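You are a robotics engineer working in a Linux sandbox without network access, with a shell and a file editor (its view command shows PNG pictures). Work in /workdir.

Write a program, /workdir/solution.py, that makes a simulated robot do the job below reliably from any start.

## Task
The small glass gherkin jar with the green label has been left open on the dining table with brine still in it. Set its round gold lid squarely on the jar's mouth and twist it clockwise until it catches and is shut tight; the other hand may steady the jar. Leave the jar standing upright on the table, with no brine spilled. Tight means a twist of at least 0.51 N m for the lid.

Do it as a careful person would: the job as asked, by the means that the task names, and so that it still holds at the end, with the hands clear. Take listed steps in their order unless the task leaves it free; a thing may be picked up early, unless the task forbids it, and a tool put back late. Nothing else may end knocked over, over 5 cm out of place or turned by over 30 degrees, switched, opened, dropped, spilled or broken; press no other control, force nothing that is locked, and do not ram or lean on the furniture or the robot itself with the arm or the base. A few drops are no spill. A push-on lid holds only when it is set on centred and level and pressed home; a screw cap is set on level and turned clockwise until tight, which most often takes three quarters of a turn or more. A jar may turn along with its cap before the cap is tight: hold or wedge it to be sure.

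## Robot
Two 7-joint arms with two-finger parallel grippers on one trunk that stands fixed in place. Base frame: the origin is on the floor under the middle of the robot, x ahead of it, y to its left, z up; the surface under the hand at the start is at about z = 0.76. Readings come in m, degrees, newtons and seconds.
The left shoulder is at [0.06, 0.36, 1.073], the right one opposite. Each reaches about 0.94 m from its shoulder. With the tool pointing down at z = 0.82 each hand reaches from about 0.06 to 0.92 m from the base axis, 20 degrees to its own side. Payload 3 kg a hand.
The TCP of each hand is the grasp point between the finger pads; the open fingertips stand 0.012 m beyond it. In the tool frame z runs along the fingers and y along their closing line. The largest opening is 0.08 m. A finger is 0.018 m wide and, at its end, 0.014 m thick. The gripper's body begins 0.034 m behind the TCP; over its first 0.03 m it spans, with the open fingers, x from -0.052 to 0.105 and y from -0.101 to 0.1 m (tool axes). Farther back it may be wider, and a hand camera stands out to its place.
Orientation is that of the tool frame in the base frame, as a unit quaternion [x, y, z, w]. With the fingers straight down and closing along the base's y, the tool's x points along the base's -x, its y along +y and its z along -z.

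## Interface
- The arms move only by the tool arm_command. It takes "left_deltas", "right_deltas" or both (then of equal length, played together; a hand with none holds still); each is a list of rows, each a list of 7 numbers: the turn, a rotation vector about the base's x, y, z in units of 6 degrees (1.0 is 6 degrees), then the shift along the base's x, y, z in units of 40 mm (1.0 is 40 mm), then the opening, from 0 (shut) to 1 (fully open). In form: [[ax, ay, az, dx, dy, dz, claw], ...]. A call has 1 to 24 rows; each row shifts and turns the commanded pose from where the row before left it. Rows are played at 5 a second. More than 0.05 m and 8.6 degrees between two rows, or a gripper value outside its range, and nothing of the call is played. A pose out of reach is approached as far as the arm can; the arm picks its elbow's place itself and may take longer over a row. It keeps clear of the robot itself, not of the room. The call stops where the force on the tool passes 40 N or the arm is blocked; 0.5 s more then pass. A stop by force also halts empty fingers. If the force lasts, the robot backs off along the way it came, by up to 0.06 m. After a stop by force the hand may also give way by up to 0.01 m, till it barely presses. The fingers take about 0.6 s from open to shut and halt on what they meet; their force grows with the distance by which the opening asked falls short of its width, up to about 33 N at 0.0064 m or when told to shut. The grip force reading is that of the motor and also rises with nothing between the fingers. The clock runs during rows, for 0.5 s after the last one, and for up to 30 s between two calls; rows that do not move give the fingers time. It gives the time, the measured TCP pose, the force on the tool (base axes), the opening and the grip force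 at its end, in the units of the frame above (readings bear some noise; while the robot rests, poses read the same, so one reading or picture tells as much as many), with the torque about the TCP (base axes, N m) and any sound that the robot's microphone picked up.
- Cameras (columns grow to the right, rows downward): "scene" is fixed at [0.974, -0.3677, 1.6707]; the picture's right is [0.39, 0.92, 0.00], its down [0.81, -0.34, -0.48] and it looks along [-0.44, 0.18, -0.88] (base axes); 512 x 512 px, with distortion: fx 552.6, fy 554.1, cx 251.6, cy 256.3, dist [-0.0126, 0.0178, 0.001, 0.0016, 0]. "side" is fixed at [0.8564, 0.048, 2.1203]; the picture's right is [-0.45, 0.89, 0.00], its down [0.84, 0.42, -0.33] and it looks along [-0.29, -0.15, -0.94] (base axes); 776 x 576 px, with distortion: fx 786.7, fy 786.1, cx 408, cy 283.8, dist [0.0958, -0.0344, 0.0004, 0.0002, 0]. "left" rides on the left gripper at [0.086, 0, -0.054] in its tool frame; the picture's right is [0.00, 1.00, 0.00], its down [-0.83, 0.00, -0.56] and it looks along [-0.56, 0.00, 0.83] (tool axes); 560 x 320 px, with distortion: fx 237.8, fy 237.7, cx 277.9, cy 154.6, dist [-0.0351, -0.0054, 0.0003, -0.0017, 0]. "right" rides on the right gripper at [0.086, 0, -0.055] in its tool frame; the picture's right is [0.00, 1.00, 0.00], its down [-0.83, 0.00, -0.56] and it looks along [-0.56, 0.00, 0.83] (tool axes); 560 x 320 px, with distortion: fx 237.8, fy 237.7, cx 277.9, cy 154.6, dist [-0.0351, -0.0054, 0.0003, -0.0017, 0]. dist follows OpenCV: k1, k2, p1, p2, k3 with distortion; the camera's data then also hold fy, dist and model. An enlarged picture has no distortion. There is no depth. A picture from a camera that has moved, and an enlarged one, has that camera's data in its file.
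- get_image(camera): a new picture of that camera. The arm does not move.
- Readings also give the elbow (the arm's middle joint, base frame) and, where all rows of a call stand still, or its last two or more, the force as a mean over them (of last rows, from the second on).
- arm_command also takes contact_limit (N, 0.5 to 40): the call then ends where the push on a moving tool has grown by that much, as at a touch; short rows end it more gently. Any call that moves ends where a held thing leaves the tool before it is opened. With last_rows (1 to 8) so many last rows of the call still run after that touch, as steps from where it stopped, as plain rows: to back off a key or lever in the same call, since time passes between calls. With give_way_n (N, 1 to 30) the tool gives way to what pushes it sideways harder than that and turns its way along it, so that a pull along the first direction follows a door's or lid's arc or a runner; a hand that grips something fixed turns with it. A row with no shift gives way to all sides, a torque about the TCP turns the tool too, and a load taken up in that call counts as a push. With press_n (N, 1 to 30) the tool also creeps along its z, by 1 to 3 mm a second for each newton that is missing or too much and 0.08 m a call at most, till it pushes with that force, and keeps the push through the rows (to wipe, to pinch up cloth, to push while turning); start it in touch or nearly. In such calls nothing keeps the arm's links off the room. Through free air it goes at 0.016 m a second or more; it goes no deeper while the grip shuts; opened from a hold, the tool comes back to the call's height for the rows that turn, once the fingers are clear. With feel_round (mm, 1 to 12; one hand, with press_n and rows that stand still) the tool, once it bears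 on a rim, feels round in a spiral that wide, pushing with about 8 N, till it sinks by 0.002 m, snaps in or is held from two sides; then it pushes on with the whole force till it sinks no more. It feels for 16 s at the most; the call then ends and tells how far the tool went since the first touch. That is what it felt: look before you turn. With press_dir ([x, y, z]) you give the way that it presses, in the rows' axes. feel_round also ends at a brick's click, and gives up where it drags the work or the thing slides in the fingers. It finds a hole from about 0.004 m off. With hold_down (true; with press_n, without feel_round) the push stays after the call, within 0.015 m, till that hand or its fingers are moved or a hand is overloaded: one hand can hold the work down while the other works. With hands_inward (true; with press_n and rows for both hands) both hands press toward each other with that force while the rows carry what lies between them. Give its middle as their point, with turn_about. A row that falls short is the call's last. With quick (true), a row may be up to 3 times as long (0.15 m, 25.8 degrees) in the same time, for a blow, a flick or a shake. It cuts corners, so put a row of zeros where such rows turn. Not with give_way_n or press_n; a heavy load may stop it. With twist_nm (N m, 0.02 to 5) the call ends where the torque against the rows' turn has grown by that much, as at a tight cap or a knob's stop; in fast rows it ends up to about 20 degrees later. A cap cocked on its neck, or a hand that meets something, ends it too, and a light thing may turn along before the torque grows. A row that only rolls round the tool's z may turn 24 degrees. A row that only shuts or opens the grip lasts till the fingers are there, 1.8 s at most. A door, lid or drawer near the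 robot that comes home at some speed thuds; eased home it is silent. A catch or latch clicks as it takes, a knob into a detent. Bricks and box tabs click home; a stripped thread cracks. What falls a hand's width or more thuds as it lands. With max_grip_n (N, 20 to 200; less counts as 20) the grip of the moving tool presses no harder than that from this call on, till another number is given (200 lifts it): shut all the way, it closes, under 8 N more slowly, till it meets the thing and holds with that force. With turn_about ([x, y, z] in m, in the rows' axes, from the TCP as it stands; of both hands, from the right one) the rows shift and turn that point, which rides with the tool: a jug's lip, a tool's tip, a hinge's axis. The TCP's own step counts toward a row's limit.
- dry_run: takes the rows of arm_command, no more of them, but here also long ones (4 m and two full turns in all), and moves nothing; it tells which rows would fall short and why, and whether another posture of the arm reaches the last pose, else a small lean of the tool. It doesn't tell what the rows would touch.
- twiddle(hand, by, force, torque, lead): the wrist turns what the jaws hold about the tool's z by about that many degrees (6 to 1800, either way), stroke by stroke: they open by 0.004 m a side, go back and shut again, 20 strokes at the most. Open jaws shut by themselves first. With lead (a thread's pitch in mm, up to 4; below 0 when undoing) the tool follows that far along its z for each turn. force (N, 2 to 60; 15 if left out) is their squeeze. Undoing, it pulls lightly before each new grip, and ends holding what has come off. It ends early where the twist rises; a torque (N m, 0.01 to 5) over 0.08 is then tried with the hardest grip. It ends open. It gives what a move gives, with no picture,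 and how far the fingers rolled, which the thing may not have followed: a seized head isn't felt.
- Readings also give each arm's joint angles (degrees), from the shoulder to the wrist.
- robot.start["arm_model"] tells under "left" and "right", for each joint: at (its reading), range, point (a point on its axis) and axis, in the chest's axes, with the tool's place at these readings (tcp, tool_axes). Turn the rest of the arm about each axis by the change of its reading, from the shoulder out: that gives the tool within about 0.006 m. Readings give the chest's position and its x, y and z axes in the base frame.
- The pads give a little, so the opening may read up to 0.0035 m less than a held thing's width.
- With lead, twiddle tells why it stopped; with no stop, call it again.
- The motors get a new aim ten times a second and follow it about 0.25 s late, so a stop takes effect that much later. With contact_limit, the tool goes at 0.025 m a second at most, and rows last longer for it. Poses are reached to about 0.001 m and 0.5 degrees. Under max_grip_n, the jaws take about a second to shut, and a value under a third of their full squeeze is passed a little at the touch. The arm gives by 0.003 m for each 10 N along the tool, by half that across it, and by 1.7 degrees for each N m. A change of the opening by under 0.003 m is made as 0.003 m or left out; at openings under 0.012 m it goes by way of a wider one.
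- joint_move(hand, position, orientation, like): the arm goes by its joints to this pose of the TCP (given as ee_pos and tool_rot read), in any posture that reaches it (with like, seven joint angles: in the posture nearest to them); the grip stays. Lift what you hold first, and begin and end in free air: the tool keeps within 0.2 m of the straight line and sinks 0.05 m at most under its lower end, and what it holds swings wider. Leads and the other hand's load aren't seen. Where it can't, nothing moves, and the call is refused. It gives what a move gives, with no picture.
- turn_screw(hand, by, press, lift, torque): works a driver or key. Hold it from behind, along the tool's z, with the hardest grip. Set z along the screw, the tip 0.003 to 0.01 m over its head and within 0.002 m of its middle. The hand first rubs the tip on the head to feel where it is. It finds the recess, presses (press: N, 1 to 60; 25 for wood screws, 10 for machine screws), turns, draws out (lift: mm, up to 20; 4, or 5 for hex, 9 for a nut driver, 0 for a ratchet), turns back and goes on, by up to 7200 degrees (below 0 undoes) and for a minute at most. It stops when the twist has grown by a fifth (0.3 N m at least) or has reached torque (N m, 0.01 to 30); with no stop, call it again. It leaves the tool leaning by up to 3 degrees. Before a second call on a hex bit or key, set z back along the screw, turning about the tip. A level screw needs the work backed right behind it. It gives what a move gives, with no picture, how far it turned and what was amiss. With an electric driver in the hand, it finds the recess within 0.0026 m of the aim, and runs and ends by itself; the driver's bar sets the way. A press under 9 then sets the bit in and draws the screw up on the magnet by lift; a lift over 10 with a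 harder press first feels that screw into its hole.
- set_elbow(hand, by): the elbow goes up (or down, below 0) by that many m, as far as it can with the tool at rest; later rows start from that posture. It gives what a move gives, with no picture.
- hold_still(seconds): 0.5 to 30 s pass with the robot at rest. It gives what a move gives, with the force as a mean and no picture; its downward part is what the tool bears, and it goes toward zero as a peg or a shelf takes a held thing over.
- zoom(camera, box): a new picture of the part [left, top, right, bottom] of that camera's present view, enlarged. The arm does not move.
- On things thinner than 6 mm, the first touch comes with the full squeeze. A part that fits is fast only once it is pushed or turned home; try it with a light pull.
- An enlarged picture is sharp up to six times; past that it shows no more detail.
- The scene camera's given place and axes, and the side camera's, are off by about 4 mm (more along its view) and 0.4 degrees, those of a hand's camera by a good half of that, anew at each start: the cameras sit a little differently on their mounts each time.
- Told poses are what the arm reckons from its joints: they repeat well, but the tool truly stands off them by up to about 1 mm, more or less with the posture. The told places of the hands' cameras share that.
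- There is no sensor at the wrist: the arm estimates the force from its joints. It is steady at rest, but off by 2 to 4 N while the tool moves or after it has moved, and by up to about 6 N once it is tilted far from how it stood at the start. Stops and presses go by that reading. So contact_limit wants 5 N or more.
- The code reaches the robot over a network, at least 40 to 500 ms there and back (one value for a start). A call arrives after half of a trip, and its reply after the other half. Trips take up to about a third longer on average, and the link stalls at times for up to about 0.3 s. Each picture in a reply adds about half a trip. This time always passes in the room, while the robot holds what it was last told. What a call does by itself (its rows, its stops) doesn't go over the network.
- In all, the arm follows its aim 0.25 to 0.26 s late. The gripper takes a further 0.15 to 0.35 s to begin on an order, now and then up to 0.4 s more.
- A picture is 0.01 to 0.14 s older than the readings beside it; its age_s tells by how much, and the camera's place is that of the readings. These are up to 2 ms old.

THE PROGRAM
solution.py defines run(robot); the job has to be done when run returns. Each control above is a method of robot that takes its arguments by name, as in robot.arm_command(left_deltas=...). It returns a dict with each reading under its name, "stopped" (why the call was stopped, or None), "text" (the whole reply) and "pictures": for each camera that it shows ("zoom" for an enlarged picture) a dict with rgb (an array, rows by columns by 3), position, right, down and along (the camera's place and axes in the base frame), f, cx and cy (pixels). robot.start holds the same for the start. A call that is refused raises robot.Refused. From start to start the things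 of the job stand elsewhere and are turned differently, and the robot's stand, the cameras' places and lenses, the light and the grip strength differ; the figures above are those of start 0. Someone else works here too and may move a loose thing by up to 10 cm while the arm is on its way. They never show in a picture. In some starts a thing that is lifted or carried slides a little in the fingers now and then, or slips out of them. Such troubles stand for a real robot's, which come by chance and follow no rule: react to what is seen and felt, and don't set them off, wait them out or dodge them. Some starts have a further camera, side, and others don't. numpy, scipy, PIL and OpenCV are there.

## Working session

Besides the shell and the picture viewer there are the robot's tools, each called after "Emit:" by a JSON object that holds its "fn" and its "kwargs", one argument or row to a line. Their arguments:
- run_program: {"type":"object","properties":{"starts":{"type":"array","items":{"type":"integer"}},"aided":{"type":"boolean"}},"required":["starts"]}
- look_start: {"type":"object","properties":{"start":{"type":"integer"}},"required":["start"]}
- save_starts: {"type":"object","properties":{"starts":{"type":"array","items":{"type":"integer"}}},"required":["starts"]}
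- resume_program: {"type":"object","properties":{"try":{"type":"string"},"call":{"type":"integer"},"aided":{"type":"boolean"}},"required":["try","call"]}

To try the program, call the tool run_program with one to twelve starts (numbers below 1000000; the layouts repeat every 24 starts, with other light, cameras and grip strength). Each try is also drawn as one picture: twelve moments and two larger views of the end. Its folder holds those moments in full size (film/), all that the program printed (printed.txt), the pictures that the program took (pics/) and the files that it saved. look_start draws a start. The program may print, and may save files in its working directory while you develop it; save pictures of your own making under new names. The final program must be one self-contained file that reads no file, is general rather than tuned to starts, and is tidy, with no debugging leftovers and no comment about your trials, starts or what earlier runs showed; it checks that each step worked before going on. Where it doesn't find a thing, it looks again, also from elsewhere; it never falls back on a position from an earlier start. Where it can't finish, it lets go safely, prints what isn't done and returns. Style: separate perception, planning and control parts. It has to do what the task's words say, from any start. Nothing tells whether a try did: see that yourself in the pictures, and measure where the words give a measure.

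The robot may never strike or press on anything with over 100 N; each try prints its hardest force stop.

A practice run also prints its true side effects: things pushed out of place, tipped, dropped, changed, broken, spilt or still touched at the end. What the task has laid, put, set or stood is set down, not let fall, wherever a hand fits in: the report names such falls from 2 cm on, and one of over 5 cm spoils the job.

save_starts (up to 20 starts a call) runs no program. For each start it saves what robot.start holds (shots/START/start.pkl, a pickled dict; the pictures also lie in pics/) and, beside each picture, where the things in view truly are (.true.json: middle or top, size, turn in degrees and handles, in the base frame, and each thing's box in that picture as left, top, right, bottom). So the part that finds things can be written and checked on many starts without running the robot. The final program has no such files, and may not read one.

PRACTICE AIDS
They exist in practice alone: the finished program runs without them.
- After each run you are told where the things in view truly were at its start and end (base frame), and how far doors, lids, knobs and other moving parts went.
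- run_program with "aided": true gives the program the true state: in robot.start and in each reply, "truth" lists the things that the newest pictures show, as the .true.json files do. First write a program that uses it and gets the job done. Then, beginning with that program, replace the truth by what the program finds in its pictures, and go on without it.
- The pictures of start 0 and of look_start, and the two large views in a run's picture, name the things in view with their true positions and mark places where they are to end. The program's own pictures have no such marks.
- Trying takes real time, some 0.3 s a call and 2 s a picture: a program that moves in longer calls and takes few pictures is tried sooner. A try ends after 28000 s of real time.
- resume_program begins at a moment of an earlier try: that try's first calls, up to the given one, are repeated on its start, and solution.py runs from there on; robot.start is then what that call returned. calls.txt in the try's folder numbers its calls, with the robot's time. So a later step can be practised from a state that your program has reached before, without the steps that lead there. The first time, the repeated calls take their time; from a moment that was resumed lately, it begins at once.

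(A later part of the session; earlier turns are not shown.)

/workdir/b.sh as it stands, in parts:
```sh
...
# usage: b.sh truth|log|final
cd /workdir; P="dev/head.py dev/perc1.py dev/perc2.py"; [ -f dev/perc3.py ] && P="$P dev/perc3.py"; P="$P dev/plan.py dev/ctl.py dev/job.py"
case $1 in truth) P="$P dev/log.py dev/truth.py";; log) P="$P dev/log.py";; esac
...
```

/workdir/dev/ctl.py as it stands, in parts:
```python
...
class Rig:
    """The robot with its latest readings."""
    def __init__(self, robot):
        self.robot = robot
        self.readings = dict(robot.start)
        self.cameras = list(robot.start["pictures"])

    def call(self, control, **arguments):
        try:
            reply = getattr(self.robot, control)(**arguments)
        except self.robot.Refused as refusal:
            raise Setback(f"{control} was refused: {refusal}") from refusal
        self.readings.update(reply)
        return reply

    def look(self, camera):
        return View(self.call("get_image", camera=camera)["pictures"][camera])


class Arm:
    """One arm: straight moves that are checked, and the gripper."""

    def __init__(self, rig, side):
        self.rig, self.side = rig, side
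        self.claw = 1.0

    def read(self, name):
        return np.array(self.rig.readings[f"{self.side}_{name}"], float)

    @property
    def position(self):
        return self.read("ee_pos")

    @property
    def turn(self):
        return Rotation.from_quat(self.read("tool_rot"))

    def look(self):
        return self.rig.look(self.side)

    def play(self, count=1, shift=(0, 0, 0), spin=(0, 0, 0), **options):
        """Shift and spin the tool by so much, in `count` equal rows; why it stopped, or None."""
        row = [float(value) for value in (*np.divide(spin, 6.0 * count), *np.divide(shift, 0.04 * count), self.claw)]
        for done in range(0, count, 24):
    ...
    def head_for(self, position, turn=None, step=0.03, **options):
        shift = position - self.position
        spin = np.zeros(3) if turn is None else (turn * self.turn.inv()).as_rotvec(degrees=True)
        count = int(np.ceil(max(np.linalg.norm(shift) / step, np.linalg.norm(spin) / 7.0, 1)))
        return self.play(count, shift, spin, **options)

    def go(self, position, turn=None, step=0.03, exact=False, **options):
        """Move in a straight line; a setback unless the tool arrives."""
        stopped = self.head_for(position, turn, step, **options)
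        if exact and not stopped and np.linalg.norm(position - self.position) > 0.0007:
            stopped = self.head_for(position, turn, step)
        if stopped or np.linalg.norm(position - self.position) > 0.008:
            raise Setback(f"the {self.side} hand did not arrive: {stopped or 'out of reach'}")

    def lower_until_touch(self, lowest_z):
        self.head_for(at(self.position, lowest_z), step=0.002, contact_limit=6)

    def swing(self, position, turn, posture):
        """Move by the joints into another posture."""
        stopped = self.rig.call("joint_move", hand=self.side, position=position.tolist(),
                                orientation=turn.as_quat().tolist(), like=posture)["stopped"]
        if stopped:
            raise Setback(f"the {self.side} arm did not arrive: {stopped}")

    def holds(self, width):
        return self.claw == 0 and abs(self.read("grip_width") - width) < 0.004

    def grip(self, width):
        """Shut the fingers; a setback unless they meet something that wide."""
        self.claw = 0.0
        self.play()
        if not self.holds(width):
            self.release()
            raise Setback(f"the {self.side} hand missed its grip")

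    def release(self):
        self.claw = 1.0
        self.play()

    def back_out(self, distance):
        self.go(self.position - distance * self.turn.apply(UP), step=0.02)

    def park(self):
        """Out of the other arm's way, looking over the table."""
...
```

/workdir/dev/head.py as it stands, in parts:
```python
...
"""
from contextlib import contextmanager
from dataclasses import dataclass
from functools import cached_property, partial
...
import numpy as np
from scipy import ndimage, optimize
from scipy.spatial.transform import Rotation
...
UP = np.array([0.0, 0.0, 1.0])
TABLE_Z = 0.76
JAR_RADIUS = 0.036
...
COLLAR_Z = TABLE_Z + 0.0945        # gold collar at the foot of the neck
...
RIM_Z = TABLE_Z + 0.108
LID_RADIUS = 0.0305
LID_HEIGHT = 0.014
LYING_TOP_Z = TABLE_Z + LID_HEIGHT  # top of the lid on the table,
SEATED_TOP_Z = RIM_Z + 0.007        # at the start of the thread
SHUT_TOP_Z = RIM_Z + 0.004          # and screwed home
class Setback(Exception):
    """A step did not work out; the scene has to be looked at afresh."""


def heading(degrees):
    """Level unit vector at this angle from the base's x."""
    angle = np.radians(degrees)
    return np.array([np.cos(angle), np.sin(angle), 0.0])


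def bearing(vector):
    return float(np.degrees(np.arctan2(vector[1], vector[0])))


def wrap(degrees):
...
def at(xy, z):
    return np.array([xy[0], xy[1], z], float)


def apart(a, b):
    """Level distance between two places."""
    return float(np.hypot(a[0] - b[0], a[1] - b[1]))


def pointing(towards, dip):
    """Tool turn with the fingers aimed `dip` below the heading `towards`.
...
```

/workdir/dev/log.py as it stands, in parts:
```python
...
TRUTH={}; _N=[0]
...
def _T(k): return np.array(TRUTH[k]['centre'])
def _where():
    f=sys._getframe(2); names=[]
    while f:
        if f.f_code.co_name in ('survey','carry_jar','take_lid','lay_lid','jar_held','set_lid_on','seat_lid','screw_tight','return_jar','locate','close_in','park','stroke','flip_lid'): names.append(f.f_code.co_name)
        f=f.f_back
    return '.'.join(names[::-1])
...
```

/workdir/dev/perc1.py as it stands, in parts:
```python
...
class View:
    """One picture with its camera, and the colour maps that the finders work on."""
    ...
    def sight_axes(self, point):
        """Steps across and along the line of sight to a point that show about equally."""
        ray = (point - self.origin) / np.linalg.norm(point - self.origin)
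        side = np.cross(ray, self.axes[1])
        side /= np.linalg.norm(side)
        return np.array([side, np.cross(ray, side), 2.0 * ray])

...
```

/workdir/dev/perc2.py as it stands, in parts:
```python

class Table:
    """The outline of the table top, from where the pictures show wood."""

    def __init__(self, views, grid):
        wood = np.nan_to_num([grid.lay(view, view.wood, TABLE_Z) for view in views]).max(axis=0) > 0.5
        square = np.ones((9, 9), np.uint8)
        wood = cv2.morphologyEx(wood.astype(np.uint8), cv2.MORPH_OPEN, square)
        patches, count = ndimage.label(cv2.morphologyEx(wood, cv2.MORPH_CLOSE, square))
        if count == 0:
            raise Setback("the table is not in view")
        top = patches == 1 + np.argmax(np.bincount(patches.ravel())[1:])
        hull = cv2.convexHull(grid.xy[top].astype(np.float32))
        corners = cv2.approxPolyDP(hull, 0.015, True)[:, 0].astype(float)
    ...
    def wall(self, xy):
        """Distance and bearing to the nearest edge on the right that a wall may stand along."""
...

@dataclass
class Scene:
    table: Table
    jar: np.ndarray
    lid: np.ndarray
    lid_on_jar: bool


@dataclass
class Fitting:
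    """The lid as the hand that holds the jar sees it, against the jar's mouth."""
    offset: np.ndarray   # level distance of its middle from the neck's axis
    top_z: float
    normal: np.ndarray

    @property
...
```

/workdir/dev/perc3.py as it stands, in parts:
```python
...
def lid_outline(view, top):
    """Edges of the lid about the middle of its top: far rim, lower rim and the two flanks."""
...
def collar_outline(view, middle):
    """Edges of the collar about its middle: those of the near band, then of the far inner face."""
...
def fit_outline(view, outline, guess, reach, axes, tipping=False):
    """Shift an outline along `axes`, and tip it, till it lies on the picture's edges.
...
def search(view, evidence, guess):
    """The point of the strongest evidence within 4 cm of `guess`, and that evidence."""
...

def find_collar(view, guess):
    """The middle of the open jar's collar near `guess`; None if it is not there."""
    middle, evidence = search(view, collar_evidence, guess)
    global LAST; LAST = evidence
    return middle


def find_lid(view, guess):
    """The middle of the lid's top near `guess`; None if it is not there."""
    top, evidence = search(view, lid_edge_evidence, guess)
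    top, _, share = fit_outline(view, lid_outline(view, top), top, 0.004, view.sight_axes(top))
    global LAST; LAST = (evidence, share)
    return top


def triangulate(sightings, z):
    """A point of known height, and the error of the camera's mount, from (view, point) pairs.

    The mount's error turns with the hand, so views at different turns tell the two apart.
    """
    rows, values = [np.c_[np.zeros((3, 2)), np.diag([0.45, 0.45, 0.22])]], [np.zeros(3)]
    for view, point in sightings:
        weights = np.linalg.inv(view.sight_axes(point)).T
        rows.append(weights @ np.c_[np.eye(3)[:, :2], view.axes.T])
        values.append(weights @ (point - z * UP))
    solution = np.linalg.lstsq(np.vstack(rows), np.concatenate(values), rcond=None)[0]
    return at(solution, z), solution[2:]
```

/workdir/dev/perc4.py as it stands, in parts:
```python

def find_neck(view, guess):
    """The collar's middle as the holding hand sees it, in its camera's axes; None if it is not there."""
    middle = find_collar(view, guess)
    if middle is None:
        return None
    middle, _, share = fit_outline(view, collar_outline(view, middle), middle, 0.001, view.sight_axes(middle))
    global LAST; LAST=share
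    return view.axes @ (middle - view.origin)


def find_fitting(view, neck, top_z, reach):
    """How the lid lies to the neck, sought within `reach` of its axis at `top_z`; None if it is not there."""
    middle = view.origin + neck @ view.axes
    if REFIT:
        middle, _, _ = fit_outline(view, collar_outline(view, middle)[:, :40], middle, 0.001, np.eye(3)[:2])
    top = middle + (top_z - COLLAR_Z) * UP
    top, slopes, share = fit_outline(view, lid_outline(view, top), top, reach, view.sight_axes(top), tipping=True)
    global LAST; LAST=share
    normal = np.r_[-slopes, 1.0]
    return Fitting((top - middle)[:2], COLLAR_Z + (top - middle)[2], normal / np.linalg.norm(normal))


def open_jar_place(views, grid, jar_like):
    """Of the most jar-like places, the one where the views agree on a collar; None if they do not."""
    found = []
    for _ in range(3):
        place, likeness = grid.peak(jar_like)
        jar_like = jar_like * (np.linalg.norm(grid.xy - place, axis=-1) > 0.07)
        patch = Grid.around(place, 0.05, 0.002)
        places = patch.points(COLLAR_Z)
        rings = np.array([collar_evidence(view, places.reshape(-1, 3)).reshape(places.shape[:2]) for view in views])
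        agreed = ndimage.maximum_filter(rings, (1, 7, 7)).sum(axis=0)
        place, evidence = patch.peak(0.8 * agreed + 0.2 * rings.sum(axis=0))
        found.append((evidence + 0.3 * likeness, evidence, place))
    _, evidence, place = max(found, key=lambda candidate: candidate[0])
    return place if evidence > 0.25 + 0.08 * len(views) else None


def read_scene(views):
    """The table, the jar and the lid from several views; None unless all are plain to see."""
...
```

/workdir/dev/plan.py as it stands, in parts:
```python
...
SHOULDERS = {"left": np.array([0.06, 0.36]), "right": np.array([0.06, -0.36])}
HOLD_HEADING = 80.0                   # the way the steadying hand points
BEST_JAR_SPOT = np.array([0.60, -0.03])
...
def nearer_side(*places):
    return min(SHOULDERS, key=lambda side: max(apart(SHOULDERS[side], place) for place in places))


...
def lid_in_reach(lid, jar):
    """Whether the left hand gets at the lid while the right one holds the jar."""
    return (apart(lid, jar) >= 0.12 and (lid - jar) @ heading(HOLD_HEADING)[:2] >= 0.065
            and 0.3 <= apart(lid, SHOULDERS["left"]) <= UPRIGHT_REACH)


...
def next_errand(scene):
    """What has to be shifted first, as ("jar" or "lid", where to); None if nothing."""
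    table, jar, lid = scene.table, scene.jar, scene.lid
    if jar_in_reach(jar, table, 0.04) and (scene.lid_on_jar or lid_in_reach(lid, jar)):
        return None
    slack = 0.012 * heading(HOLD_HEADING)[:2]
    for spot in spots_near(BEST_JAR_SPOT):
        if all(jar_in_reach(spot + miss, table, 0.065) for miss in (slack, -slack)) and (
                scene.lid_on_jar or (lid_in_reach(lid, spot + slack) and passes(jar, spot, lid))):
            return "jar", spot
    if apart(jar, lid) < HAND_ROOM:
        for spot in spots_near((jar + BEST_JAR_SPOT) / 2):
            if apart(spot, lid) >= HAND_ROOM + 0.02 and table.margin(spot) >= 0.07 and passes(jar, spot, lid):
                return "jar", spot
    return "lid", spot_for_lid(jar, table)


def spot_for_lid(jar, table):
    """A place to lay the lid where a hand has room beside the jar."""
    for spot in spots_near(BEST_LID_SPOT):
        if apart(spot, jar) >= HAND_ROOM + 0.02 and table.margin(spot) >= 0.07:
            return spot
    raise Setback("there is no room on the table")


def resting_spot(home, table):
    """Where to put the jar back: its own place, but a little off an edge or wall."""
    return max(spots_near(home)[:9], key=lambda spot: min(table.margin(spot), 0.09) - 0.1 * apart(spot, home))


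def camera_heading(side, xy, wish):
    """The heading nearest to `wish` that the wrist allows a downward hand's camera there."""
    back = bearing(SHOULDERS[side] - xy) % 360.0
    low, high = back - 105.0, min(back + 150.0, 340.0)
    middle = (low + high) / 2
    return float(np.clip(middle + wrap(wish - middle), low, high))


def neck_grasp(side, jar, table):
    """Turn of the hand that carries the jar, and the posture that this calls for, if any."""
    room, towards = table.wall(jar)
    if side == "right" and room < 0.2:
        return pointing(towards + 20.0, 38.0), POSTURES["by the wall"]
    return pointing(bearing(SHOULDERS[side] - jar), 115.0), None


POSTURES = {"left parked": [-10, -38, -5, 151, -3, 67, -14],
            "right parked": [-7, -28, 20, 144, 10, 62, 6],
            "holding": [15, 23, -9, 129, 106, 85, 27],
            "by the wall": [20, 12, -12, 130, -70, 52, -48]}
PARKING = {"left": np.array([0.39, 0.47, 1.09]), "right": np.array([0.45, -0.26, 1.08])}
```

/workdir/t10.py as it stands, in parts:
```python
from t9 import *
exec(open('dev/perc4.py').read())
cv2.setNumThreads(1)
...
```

```bash
cd /workdir && python3 - <<'EOF'
import re
def sub(f,a,b,n=1):
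    s=open(f).read(); assert s.count(a)>=1,(f,a); open(f,'w').write(s.replace(a,b))
sub('dev/head.py','from scipy import ndimage, optimize','from scipy import ndimage')
sub('dev/head.py','from contextlib import contextmanager\n','from collections import Counter\nfrom contextlib import contextmanager, suppress\n')
sub('dev/head.py','''    """A step did not work out; the scene has to be looked at afresh."""
''','''    """A step did not work out; the scene has to be looked at afresh."""
    patience = 4      # how many of a kind are put up with


class Unseen(Setback):
    """A thing is not where it was expected."""
    patience = 8


class Slip(Setback):
    """A hand has lost what it held."""
    patience = 16
''')
s=open('dev/perc3.py').read()
i=s.index('def find_collar'); j=s.index('def triangulate')
s=s[:i]+'''def find_collar(view, guess):
    """The middle of the open jar's collar near `guess`; None if it is not there."""
    middle, evidence = search(view, collar_evidence, guess)
    return middle if evidence > 0.3 else None


def find_lid(view, guess):
    """The middle of the lid's top near `guess`; None if it is not there."""
    top, evidence = search(view, lid_edge_evidence, guess)
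    top, _, share = fit_outline(view, lid_outline(view, top), top, 0.004, view.sight_axes(top))
    return top if evidence > 0.5 and share > 0.65 else None


'''+s[j:]
open('dev/perc3.py','w').write(s)
s=open('dev/perc4.py').read()
j=s.index('def open_jar_place')
s='''

def find_neck(view, guess):
    """The collar's middle from close by, in the axes of the holding hand's camera; None if it is not there."""
    middle = find_collar(view, guess)
    if middle is None:
        return None
    middle, _, share = fit_outline(view, collar_outline(view, middle), middle, 0.001, view.sight_axes(middle))
    return view.axes @ (middle - view.origin) if share > 0.75 else None


def find_fitting(view, neck, top_z):
    """How the lid lies to the neck, when its top is expected at `top_z`; None if it is not there."""
    middle = view.origin + neck @ view.axes
    middle, _, _ = fit_outline(view, collar_outline(view, middle)[:, :40], middle, 0.001, np.eye(3)[:2])

    def fit_from(top):
        return fit_outline(view, lid_outline(view, top), top, 0.003, view.sight_axes(top), tipping=True)

    expected = middle + (top_z - COLLAR_Z) * UP
    fits = [fit_from(expected)]
    if fits[0][2] < 0.93:
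        fits += [fit_from(search(view, lid_edge_evidence, expected + rise * UP)[0]) for rise in (-0.005, 0.0, 0.005)]
    top, slopes, share = max(fits, key=lambda fit: fit[2])
    if share < 0.85:
        return None
    return Fitting((top - middle)[:2], COLLAR_Z + (top - middle)[2], np.degrees(np.arctan(np.linalg.norm(slopes))))


'''+s[j:]
open('dev/perc4.py','w').write(s)
s=open('dev/perc2.py').read()
s=s[:s.index('@dataclass\nclass Fitting')]+'''@dataclass
class Fitting:
    """The lid as the hand that holds the jar sees it, against the jar's mouth."""
    offset: np.ndarray   # level distance of its middle from the neck's axis
    top_z: float
    tilt: float

    @property
    def seated(self):
        return self.top_z < SEATED_TOP_Z + 0.003 and self.tilt < 3.5

    @property
    def shut(self):
        return self.seated and self.top_z < SHUT_TOP_Z + 0.002
'''
open('dev/perc2.py','w').write(s.replace('\n\n\n\nclass Table','\n\n\nclass Table').replace('\n\n\nclass Table','\n\nclass Table',1))
sub('dev/plan.py','''"right": np.array([0.45, -0.26, 1.08])}
''','''"right": np.array([0.45, -0.26, 1.08])}
LOOKOUTS = {"left": np.array([0.6, 0.14, 1.1]), "right": np.array([0.62, -0.08, 1.1])}
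''')
sub('dev/ctl.py','''    def look(self, camera):
        return View(self.call("get_image", camera=camera)["pictures"][camera])
''','''    def look(self, camera):
        return View(self.call("get_image", camera=camera)["pictures"][camera], self.mount_errors[camera])
''')
sub('dev/ctl.py','''        self.cameras = list(robot.start["pictures"])
''','''        self.mount_errors = {camera: np.zeros(3) for camera in robot.start["pictures"]}
''')
sub('dev/ctl.py','''        stopped = self.head_for(position, turn, step, **options)
        if exact and not stopped and np.linalg.norm(position - self.position) > 0.0007:
            stopped = self.head_for(position, turn, step)
''','''        stopped = self.head_for(position, turn, step, **options)
        if exact and not stopped and np.linalg.norm(position - self.position) > 0.0007:
            stopped = self.head_for(position, turn, step)
        self.check_load(stopped)
''')
sub('dev/ctl.py','''    def holds(self, width):
        return self.claw == 0 and abs(self.read("grip_width") - width) < 0.004

''','''    def check_load(self, stopped=None):
        if self.claw == 0 and (not self.loaded or "left the tool" in (stopped or "")):
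            raise Slip(f"the {self.side} hand lost its hold")

''')
sub('dev/ctl.py','''        if not self.holds(width):
''','''        if abs(self.read("grip_width") - width) > 0.005:
''')
sub('dev/ctl.py','''    def look(self):
        return self.rig.look(self.side)
''','''    @property
    def loaded(self):
        return self.claw == 0 and self.read("grip_width") > 0.045

    def look(self):
        return self.rig.look(self.side)
''')
EOF
cat > dev/job.py <<'EOF'


# --------------------------------------------------------------------- job

NECK_WIDTH = 0.056
CARRY_LIFT = 0.023        # so low that a jar which slips lands upright
HOLD_Z = TABLE_Z + 0.061
HOLD_SHORT = 0.005        # keeps the holding hand's camera clear of the twisting hand
GRIP_OVER_TOP = 0.0015    # height of the TCP over the top of a lid that it grips
LID_TRAVEL_Z = RIM_Z + 0.04
THREAD_PITCH = 0.004
STROKE = 66.0
STROKE_START = HOLD_HEADING + 42.0
AIMED_TWIST = 0.85        # N m; the margin over the 0.51 asked for covers the reading's error
LEAST_TWIST = 0.7         # will do where the fingers slide before that
ROUNDS = 24


class Job:
    def __init__(self, robot):
        self.rig = Rig(robot)
        self.arms = {side: Arm(self.rig, side) for side in ("left", "right")}
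        self.twister, self.holder = self.arms["left"], self.arms["right"]
        self.home = None      # where the jar stood, while it is away from there
        self.neck = None      # the jar's neck as the holding hand sees it
        self.turned = 0.0     # how far the lid has been screwed on
        self.tight = False
        self.misled = False   # whether the last survey proved wrong

    def do(self):
        """Shut the jar and put it back; returns what is left undone."""
        self.persist(self.shut_jar)
        self.persist(self.return_jar)
        for arm in self.arms.values():
            with suppress(Setback):
                arm.park()
        return [what for what, undone in (("the lid is not on tight", not self.tight),
                                          ("the jar is not back in its place", self.home is not None)) if undone]

    def persist(self, step):
        """Repeat a step, each time from a fresh look, till it is through or keeps failing."""
        setbacks = Counter()
        for _ in range(ROUNDS):
            try:
                if step():
                    return
            except Setback as setback:
                print(f"Setback: {setback}.")
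                self.misled = isinstance(setback, Unseen)
                setbacks[type(setback)] += 1
                if setbacks[type(setback)] > setback.patience:
                    return

    # Looking

    def survey(self):
        """Read the scene with the hands out of the way, and from elsewhere too if in doubt."""
        for arm in self.arms.values():
            arm.park()
        views = [self.rig.look(camera) for camera in self.rig.mount_errors]
        scene = None if self.misled else read_scene(views)
        if scene is None:
            for side, place in LOOKOUTS.items():
                self.arms[side].go(place)
                views.append(self.arms[side].look())
                self.arms[side].park()
            scene = read_scene(views)
        if scene is None:
            raise Unseen("the jar and its lid are not both in sight")
        self.misled = False
        return scene

    def locate(self, arm, find, guess, turn, distance, roll):
        """A thing's exact place, from two looks with the hand rolled in between."""
        sightings, point = [], guess
        for angle, tolerance in ((roll, 0.045), (0.0, 0.02)):
            arm.go(at(point, guess[2]) - distance * turn.apply(UP), turn * Rotation.from_euler("z", -angle, True))
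            view = arm.look()
            point = self.sight(view, find, at(point, guess[2]), tolerance)
            sightings.append((view, point))
        point, mount_error = triangulate(sightings, guess[2])
        self.rig.mount_errors[arm.side] += mount_error
        return point

    @staticmethod
    def sight(view, find, expected, tolerance):
        point = find(view, expected)
        if point is None or apart(point, expected) > tolerance:
            raise Unseen("a thing is not where it was seen before")
        return point

    def close_in(self, arm, find, point, goal, turn, halts):
        """Slide the open hand to `goal`, checking at every halt that the thing is still at `point`."""
        along = turn.apply(UP)
        try:
            arm.go(goal - halts[0] * along, turn, step=0.02)
            for halt in [*halts[1:], 0.0]:
                self.sight(arm.look(), find, point, 0.01)
                arm.go(goal - halt * along, turn, step=0.005, exact=halt == 0, contact_limit=8)
        except Setback:
            arm.head_for(goal - halts[0] * along, step=0.02)
            raise

    def jar_mark(self, scene):
        """What to know the jar by: a finder, and the point that it should find."""
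        if scene.lid_on_jar:
            return find_lid, at(scene.jar, self.lid_top_z)
        return find_collar, at(scene.jar, COLLAR_Z)

    @property
    def lid_top_z(self):
        return max(SEATED_TOP_Z - self.turned / 360 * THREAD_PITCH, SHUT_TOP_Z)

    def fitting(self, top_z):
        fitting = find_fitting(self.holder.look(), self.neck, top_z)
        if fitting is None:
            raise Setback("the lid is not to be seen over the jar's mouth")
        return fitting

    # Shifting things

    def carry_jar(self, scene, spot):
        """Lift the jar by its neck or lid, carry it low and stand it at `spot`."""
        arm = self.arms[nearer_side(scene.jar, spot)]
        turn, posture = neck_grasp(arm.side, scene.jar, spot, scene.table)
        width, grip_z = (2 * LID_RADIUS, SHUT_TOP_Z - 0.004) if scene.lid_on_jar else (NECK_WIDTH, RIM_Z - 0.002)
        find, mark = self.jar_mark(scene)
        if posture:
            arm.swing(at(mark, grip_z + 0.05) - 0.11 * turn.apply(UP), turn, posture)
        mark = self.locate(arm, find, mark, turn, 0.12, 100.0)
        self.close_in(arm, find, mark, at(mark, grip_z), turn, (0.065, 0.035))
        try:
            arm.grip(width)
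            if self.home is None:
                self.home = mark[:2]
            arm.go(at(mark, grip_z + CARRY_LIFT), turn, step=0.004)
            arm.go(at(spot, grip_z + CARRY_LIFT), turn, step=0.008)
        finally:
            if arm.loaded:
                lid_is_loose = scene.lid_on_jar and not self.tight
                arm.lower_until_touch(LYING_TOP_Z if lid_is_loose else grip_z - 0.002)
            arm.release()
            arm.back_out(0.11)

    def take_lid(self, arm, top, wish):
        """Grip the lid from above, with the hand's camera towards `wish` if the wrist allows."""
        towards = camera_heading(arm.side, top[:2], wish)
        turn = pointing(towards, 90.0)
        top = self.locate(arm, find_lid, top, turn, max(0.09, 0.93 - top[2]), 90.0 if towards < 200 else -90.0)
        self.close_in(arm, find_lid, top, top + GRIP_OVER_TOP * UP, turn, (0.03,))
        arm.grip(2 * LID_RADIUS)

    def lay_lid(self, arm, spot, wish):
        """Put the lid down on the table, if the hand still has it, and let go."""
        try:
            if arm.loaded:
                arm.go(at(arm.position, LID_TRAVEL_Z), step=0.015)
                arm.go(at(spot, LID_TRAVEL_Z), pointing(camera_heading(arm.side, spot, wish), 90.0), step=0.02)
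        finally:
            if arm.loaded:
                arm.lower_until_touch(LYING_TOP_Z - 0.001)
            arm.release()

    def carry_lid(self, scene, spot):
        arm = self.arms[nearer_side(scene.lid, spot)]
        self.take_lid(arm, at(scene.lid, LYING_TOP_Z), 180.0)
        self.lay_lid(arm, spot, 180.0)

    def return_jar(self):
        if self.home is not None:
            scene = self.survey()
            if apart(scene.jar, self.home) < 0.035:
                self.home = None
            else:
                self.carry_jar(scene, resting_spot(self.home, scene.table))
        return self.home is None

    # Shutting the jar

    def shut_jar(self):
        scene = self.survey()
        errand, spot = next_errand(scene)
        if errand == "jar":
            self.carry_jar(scene, spot)
        elif errand == "lid":
            self.carry_lid(scene, spot)
        else:
            with self.jar_held(scene) as jar:
                self.set_lid_on(scene, jar)
                self.screw_tight(jar)
        return self.tight

    @contextmanager
    def jar_held(self, scene):
        """The right hand steadies the jar from the side; yields the jar's place."""
        arm, turn = self.holder, pointing(HOLD_HEADING, 0.0)
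        find, mark = self.jar_mark(scene)
        mark = self.locate(arm, find, mark, pointing(240.0, 90.0), 0.11, -90.0)
        arm.park()
        goal = at(mark, HOLD_Z) - HOLD_SHORT * heading(HOLD_HEADING)
        arm.swing(goal - 0.09 * heading(HOLD_HEADING) + 0.14 * UP, turn, POSTURES["holding"])
        self.sight(arm.look(), find, mark, 0.015)
        self.close_in(arm, find, mark, goal, turn, (0.09, 0.055, 0.03))
        try:
            arm.grip(2 * JAR_RADIUS)
            if not scene.lid_on_jar:
                self.neck = find_neck(arm.look(), mark)
            if self.neck is None:
                raise Unseen("the jar's neck is not in front of the hand")
            yield mark[:2]
        finally:
            with suppress(Setback):
                self.twister.park()
            arm.release()
            arm.back_out(0.09)

    def set_lid_on(self, scene, jar):
        """Get the lid to sit squarely on the neck, and leave it there."""
        arm = self.twister
        if scene.lid_on_jar:
            fitting = self.fitting(self.lid_top_z)
            if fitting.seated:
                return
            self.take_lid(arm, at(jar + fitting.offset, fitting.top_z), HOLD_HEADING)
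        else:
            self.take_lid(arm, at(scene.lid, LYING_TOP_Z), bearing(scene.lid - jar))
        self.turned = 0.0
        try:
            arm.go(at(arm.position, LID_TRAVEL_Z), step=0.02)
            arm.go(at(jar, LID_TRAVEL_Z), pointing(HOLD_HEADING, 90.0), step=0.02)
            self.seat_lid(jar)
        except Setback:
            spot = spot_for_lid(jar, scene.table)
            self.lay_lid(arm, spot, bearing(spot - jar))
            raise
        arm.play(shift=0.002 * UP)
        arm.release()
        arm.go(at(arm.position, LID_TRAVEL_Z), step=0.02)

    def seat_lid(self, jar):
        """Centre the gripped lid over the mouth by eye, and press it onto the neck."""
        arm, hover_z = self.twister, RIM_Z + LID_HEIGHT + 0.004
        arm.go(at(jar, hover_z + 0.006), step=0.005, contact_limit=8)
        for _ in range(4):
            fitting = self.fitting(arm.position[2] - GRIP_OVER_TOP)
            if np.linalg.norm(fitting.offset) < 0.0005:
                break
            arm.go(arm.position + at(-fitting.offset, hover_z - fitting.top_z), exact=True)
        arm.lower_until_touch(SHUT_TOP_Z)
        for options in ({}, {"feel_round": 4}):
            arm.play(5, press_n=8, **options)
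            if self.fitting(arm.position[2] - GRIP_OVER_TOP).seated:
                return
        raise Setback("the lid does not sit squarely on the neck")

    def screw_tight(self, jar):
        """Turn the lid stroke by stroke, till it resists at once in a fresh grip and is seen to be home."""
        arm, start = self.twister, pointing(STROKE_START, 90.0)
        axis = self.locate(arm, find_lid, at(jar, self.lid_top_z), start, 0.083, -80.0)
        arm.go(at(axis, LID_TRAVEL_Z), step=0.02)
        for _ in range(10):
            arm.go(at(axis, self.lid_top_z + 0.014), start)
            arm.go(at(axis, self.lid_top_z + 0.002), start, step=0.005, exact=True)
            try:
                swept, twist = self.stroke()
            finally:
                arm.release()
            self.turned += swept
            arm.go(at(axis, self.lid_top_z + 0.014), step=0.01)
            if (twist >= AIMED_TWIST and swept < 15) or (twist >= LEAST_TWIST and self.turned > 450):
                break
        else:
            raise Setback("the lid does not get tight")
        arm.go(at(axis, LID_TRAVEL_Z), step=0.02)
        if not self.fitting(SHUT_TOP_Z).shut:
            raise Setback("the lid resists but is not screwed home")
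        self.tight = True

    def stroke(self):
        """Grip the lid and turn it clockwise, in small steps once it resists; returns the angle and twist."""
        arm, slack = self.twister, self.twist()
        arm.grip(2 * LID_RADIUS)
        start, swept, twist, free_run = arm.turn, 0.0, 0.0, True
        for _ in range(30):
            if free_run and swept > 0 and twist < 0.3:
                angle, free_run = STROKE - swept, False
                follow = {"press_n": 6} if self.turned < 100 else {"shift": -UP * angle / 360 * THREAD_PITCH}
                arm.play(int(np.ceil(angle / 4)), spin=-angle * UP, twist_nm=0.5, **follow)
            elif stopped := arm.play(3, spin=-3.0 * UP):
                raise Setback(f"the twisting hand was stopped: {stopped}")
            arm.check_load()
            self.holder.check_load()
            swept = -(arm.turn * start.inv()).as_rotvec(degrees=True)[2]
            twist = self.twist() - slack
            if swept > STROKE - 2 or twist >= AIMED_TWIST:
                break
        return swept, twist

    def twist(self):
        """The twist between the hands, as both arms feel it."""
        return float(self.twister.read("ft_torque")[2] - self.holder.read("ft_torque")[2]) / 2


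def run(robot):
    undone = Job(robot).do()
    print("Not done: " + "; ".join(undone) + "." if undone else "The jar is shut tight and stands in its place.")
EOF
python3 - <<'EOF'
def sub(f,a,b,n=1):
    s=open(f).read(); assert s.count(a)>=1,(f,a); open(f,'w').write(s.replace(a,b))
sub('/workdir/dev/plan.py','''as ("jar" or "lid", where to); None if nothing."""''','''"jar", "lid" or None, and where to."""''')
sub('/workdir/dev/plan.py','''lid_in_reach(lid, jar)):
        return None''','''lid_in_reach(lid, jar)):
        return None, None''')
sub('/workdir/dev/plan.py','''def neck_grasp(side, jar, table):
    """Turn of the hand that carries the jar, and the posture that this calls for, if any."""
    room, towards = table.wall(jar)
    if side == "right" and room < 0.2:
        return pointing(towards + 20.0, 38.0), POSTURES["by the wall"]
    return pointing(bearing(SHOULDERS[side] - jar), 115.0), None
''','''def neck_grasp(side, start, end, table):
    """Turn of the hand that carries the jar, and the posture that this calls for, if any."""
    room, towards = min(table.wall(start), table.wall(end))
    if side == "right" and room < 0.2:
        return pointing(towards + 20.0, 38.0), POSTURES["by the wall"]
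    outer = max(start, end, key=lambda place: apart(place, BEST_JAR_SPOT))
    return pointing(bearing(SHOULDERS[side] - outer), 115.0), None
''')
sub('/workdir/b.sh','P="$P dev/perc3.py"','P="$P dev/perc3.py dev/perc4.py"')
EOF
cat >> dev/log.py <<'EOF'
def _wrap(cls,name,fmt):
    f=getattr(cls,name)
    def g(self,*a,**k):
        r=f(self,*a,**k); print('   .',name,fmt(self,a,r)); return r
    setattr(cls,name,g)
def _err(p,find):
    k='lid' if find is find_lid else 'jar'
    return ((p[:2]-_T(k)[:2])*1000).round(1) if k in TRUTH else p
_wrap(Job,'locate',lambda s,a,r:'%s %s err %s mount %s j7 %d'%(a[0].side,a[1].__name__,_err(r,a[1]),(s.rig.mount_errors[a[0].side]*1000).round(1),a[0].read('joint angles')[6]))
_wrap(Job,'fitting',lambda s,a,r:'%s z %.4f tilt %.1f'%((r.offset*1000).round(1),r.top_z,r.tilt))
_wrap(Job,'stroke',lambda s,a,r:'%.0f %.2f F %s'%(s.turned+r[0],r[1],s.twister.read('contact_force').round(0)))
_wrap(Job,'survey',lambda s,a,r:'jar %s lid %s on %s'%(_err(r.jar,find_collar),_err(r.lid,find_lid),r.lid_on_jar))
_sight=Job.sight
def _s(view,find,expected,tol):
    p=find(view,expected)
    if p is None or (tol<0.02 and apart(p,expected)>0.005): print('   . sight',_where(),None if p is None else ((p-expected)*1000).round(1))
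    return _sight(view,lambda *a:p,expected,tol)
Job.sight=staticmethod(_s)
EOF
./b.sh log; python3 -m pyflakes solution.py 2>/dev/null | head
```

```text
1048 solution.py
```

Emit:
{"fn": "run_program", "kwargs": {
  "starts": [48,49,51,68],
  "aided": true
}}

```text
start 48: the program ran to its end; ended at 263 s after 150 calls; force stops 0; side effects: none; picture: runs/023_start48/film.png
truly, at the start (base frame, m): finished gherkins jar middle [0.641, -0.463, 0.814], turned 37.0 degrees; lid middle [0.57, 0.11, 0.767], turned -90.0 degrees
truly, at the end (base frame, m): finished gherkins jar middle [0.64, -0.455, 0.814], turned 34.0 degrees; lid middle [0.64, -0.455, 0.865], turned -17.0 degrees
('jar', array([ 0.641, -0.463,  0.814])) ('lid', array([0.57 , 0.11 , 0.767]))
   . survey jar [-5.  3.] lid [2. 4.] on False
   . locate right find_collar err [-0.5 -1. ] mount [-0.2 -1.7 -2.2] j7 -47
   . survey jar [3. 2.] lid [2. 4.] on False
   . locate right find_collar err [ 0.7 -0.5] mount [ 0.5 -1.3 -2.3] j7 -12
   . locate left find_lid err [-0.3  1.2] mount [-0.2 -0.7 -1.7] j7 -44
   . fitting [ 0.3 -2.4] z 0.8909 tilt 1.2
   . fitting [-0.3  0.4] z 0.8866 tilt 1.2
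   . fitting [ 0.4 -0.3] z 0.8744 tilt 0.4
   . locate left find_lid err [0.6 1.2] mount [-0.3 -1.8 -4.6] j7 -14
   . stroke 66 0.03 F [1. 0. 4.]
   . stroke 132 0.15 F [-0. -1.  5.]
   . stroke 198 -0.02 F [ 2. -2.  0.]
   . stroke 263 0.92 F [1. 1. 2.]
   . stroke 273 0.86 F [ 0.  1. -1.]
   . fitting [0.  0.2] z 0.8716 tilt 0.5
   . survey jar [5. 5.] lid [5. 5.] on True
   . locate right find_lid err [0.2 0.6] mount [ 0.6 -1.6 -2.9] j7 -59
   . survey jar [1. 2.] lid [1. 2.] on True
The jar is shut tight and stands in its place.

start 49: the program ran to its end; ended at 283 s after 169 calls; force stops 0; side effects: none; picture: runs/023_start49/film.png
truly, at the start (base frame, m): finished gherkins jar middle [0.626, -0.518, 0.814], turned 127.0 degrees; lid middle [0.47, 0.01, 0.767], turned -90.0 degrees
truly, at the end (base frame, m): finished gherkins jar middle [0.627, -0.512, 0.814], turned 123.0 degrees; lid middle [0.627, -0.512, 0.864], turned -63.0 degrees
('jar', array([ 0.626, -0.518,  0.814])) ('lid', array([0.47 , 0.01 , 0.767]))
   . survey jar [-6.  1.] lid [-6. 14.] on False
   . locate right find_collar err [-0.1  0.5] mount [-0.9 -0.6 -9.4] j7 -46
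   . survey jar [-5.  6.] lid [-3.  8.] on False
   . locate right find_collar err [0.  0.6] mount [ -0.5   0.5 -10. ] j7 -20
   . locate left find_lid err [-0.5  1.9] mount [-1.5 -1.9  3.2] j7 16
   . fitting [ 0.4 -0.9] z 0.8895 tilt 0.2
   . fitting [-0.5 -0.4] z 0.8857 tilt 0.2
   . fitting [ 0.2 -0.2] z 0.8858 tilt 0.3
   . fitting [ 0.2 -0.1] z 0.8746 tilt 0.8
   . locate left find_lid err [0.6 1.9] mount [-0.9 -3.4 -0.6] j7 -2
   . stroke 66 0.11 F [-0. -2.  5.]
   . stroke 132 0.05 F [ 0. -0.  8.]
   . stroke 198 -0.01 F [ 1. -3.  0.]
   . stroke 263 0.47 F [ 1. -0. -0.]
   . stroke 288 0.88 F [-1. -0.  0.]
   . stroke 299 0.91 F [-2. -2. -0.]
   . fitting [-0.1 -0. ] z 0.8718 tilt 0.4
   . survey jar [-3.  8.] lid [-3.  8.] on True
   . locate right find_lid err [0.1 1.9] mount [ -0.5   0.3 -11.5] j7 -45
   . survey jar [-10.  11.] lid [-10.  11.] on True
The jar is shut tight and stands in its place.

start 51: the program ran to its end; ended at 229 s after 142 calls; force stops 0; side effects: none; picture: runs/023_start51/film.png
truly, at the start (base frame, m): finished gherkins jar middle [0.634, -0.182, 0.814], turned -68.0 degrees; lid middle [0.573, 0.092, 0.767], turned -45.0 degrees
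truly, at the end (base frame, m): finished gherkins jar middle [0.634, -0.18, 0.814], turned -74.0 degrees; lid middle [0.634, -0.18, 0.865], turned 23.0 degrees
('jar', array([ 0.634, -0.182,  0.814])) ('lid', array([0.573, 0.092, 0.767]))
   . survey jar [-2. -2.] lid [-4.  1.] on False
   . locate right find_collar err [-1.2 -0.5] mount [-0.1 -0.3 -3.3] j7 1
   . survey jar [-3. -4.] lid [-4.  1.] on False
   . locate right find_collar err [-0.5  0.2] mount [ 0.4 -0.2 -1.4] j7 -15
   . locate left find_lid err [-2.   0.3] mount [-0.4 -0.8 -3.2] j7 -39
   . fitting [ 0.2 -0.6] z 0.8913 tilt 0.8
   . fitting [-0.6 -0. ] z 0.8861 tilt 0.8
   . fitting [ 0.3 -0. ] z 0.8860 tilt 0.8
   . fitting [0.2 0.1] z 0.8745 tilt 0.5
   . locate left find_lid err [-1.   0.8] mount [-0.2 -2.1 -4.5] j7 -12
   . stroke 66 0.11 F [ 1. -0.  6.]
   . stroke 132 0.02 F [0. 2. 6.]
   . stroke 198 -0.05 F [ 1.  1. -1.]
   . stroke 264 0.79 F [-1.  2.  1.]
   . stroke 268 0.89 F [-2. -0.  1.]
   . fitting [0.1 0.2] z 0.8715 tilt 0.7
   . survey jar [-5. -2.] lid [-5. -2.] on True
   . locate right find_lid err [-1.  -1.6] mount [ 1.1 -0.7 -2.8] j7 34
   . survey jar [-2.  0.] lid [-2.  0.] on True
The jar is shut tight and stands in its place.

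start 68: the program ran to its end; ended at 239 s after 140 calls; force stops 0; side effects: none; picture: runs/023_start68/film.png
truly, at the start (base frame, m): finished gherkins jar middle [0.792, -0.116, 0.814], turned -27.0 degrees; lid middle [0.47, 0.11, 0.767], turned -90.0 degrees
truly, at the end (base frame, m): finished gherkins jar middle [0.794, -0.116, 0.814], turned -28.0 degrees; lid middle [0.794, -0.116, 0.865], turned -51.0 degrees
('jar', array([ 0.792, -0.116,  0.814])) ('lid', array([0.47 , 0.11 , 0.767]))
   . survey jar [-2. -4.] lid [-3.  1.] on False
   . locate right find_collar err [-0.7 -0.3] mount [ 0.3 -0.9 -5.1] j7 4
   . survey jar [-4. -4.] lid [ 0. -2.] on False
   . locate right find_collar err [-1.2 -0.6] mount [ 0.8 -0.9 -0.8] j7 -12
   . locate left find_lid err [-0.   0.6] mount [-1.5  0.7 -3. ] j7 -12
   . fitting [0.1 0.3] z 0.8906 tilt 0.4
   . fitting [ 0.3 -0.2] z 0.8745 tilt 0.6
   . locate left find_lid err [0.8 0.8] mount [-1.2 -0.6 -7.6] j7 -12
   . stroke 66 -0.05 F [0. 1. 5.]
   . stroke 132 0.05 F [-2.  2.  6.]
   . stroke 198 0.02 F [-1. -0. -2.]
   . stroke 263 0.69 F [ 0.  0. -1.]
   . stroke 270 0.93 F [-1. -2. -1.]
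   . fitting [-0.3 -0.4] z 0.8716 tilt 0.8
   . survey jar [2. 1.] lid [2. 1.] on True
   . locate right find_lid err [-1.1 -0.2] mount [ 0.8 -2.1 -5.1] j7 35
   . sight return_jar.carry_jar.close_in [-6.4 -5.2  4.4]
   . survey jar [ 3. -1.] lid [ 3. -1.] on True
The jar is shut tight and stands in its place.
```

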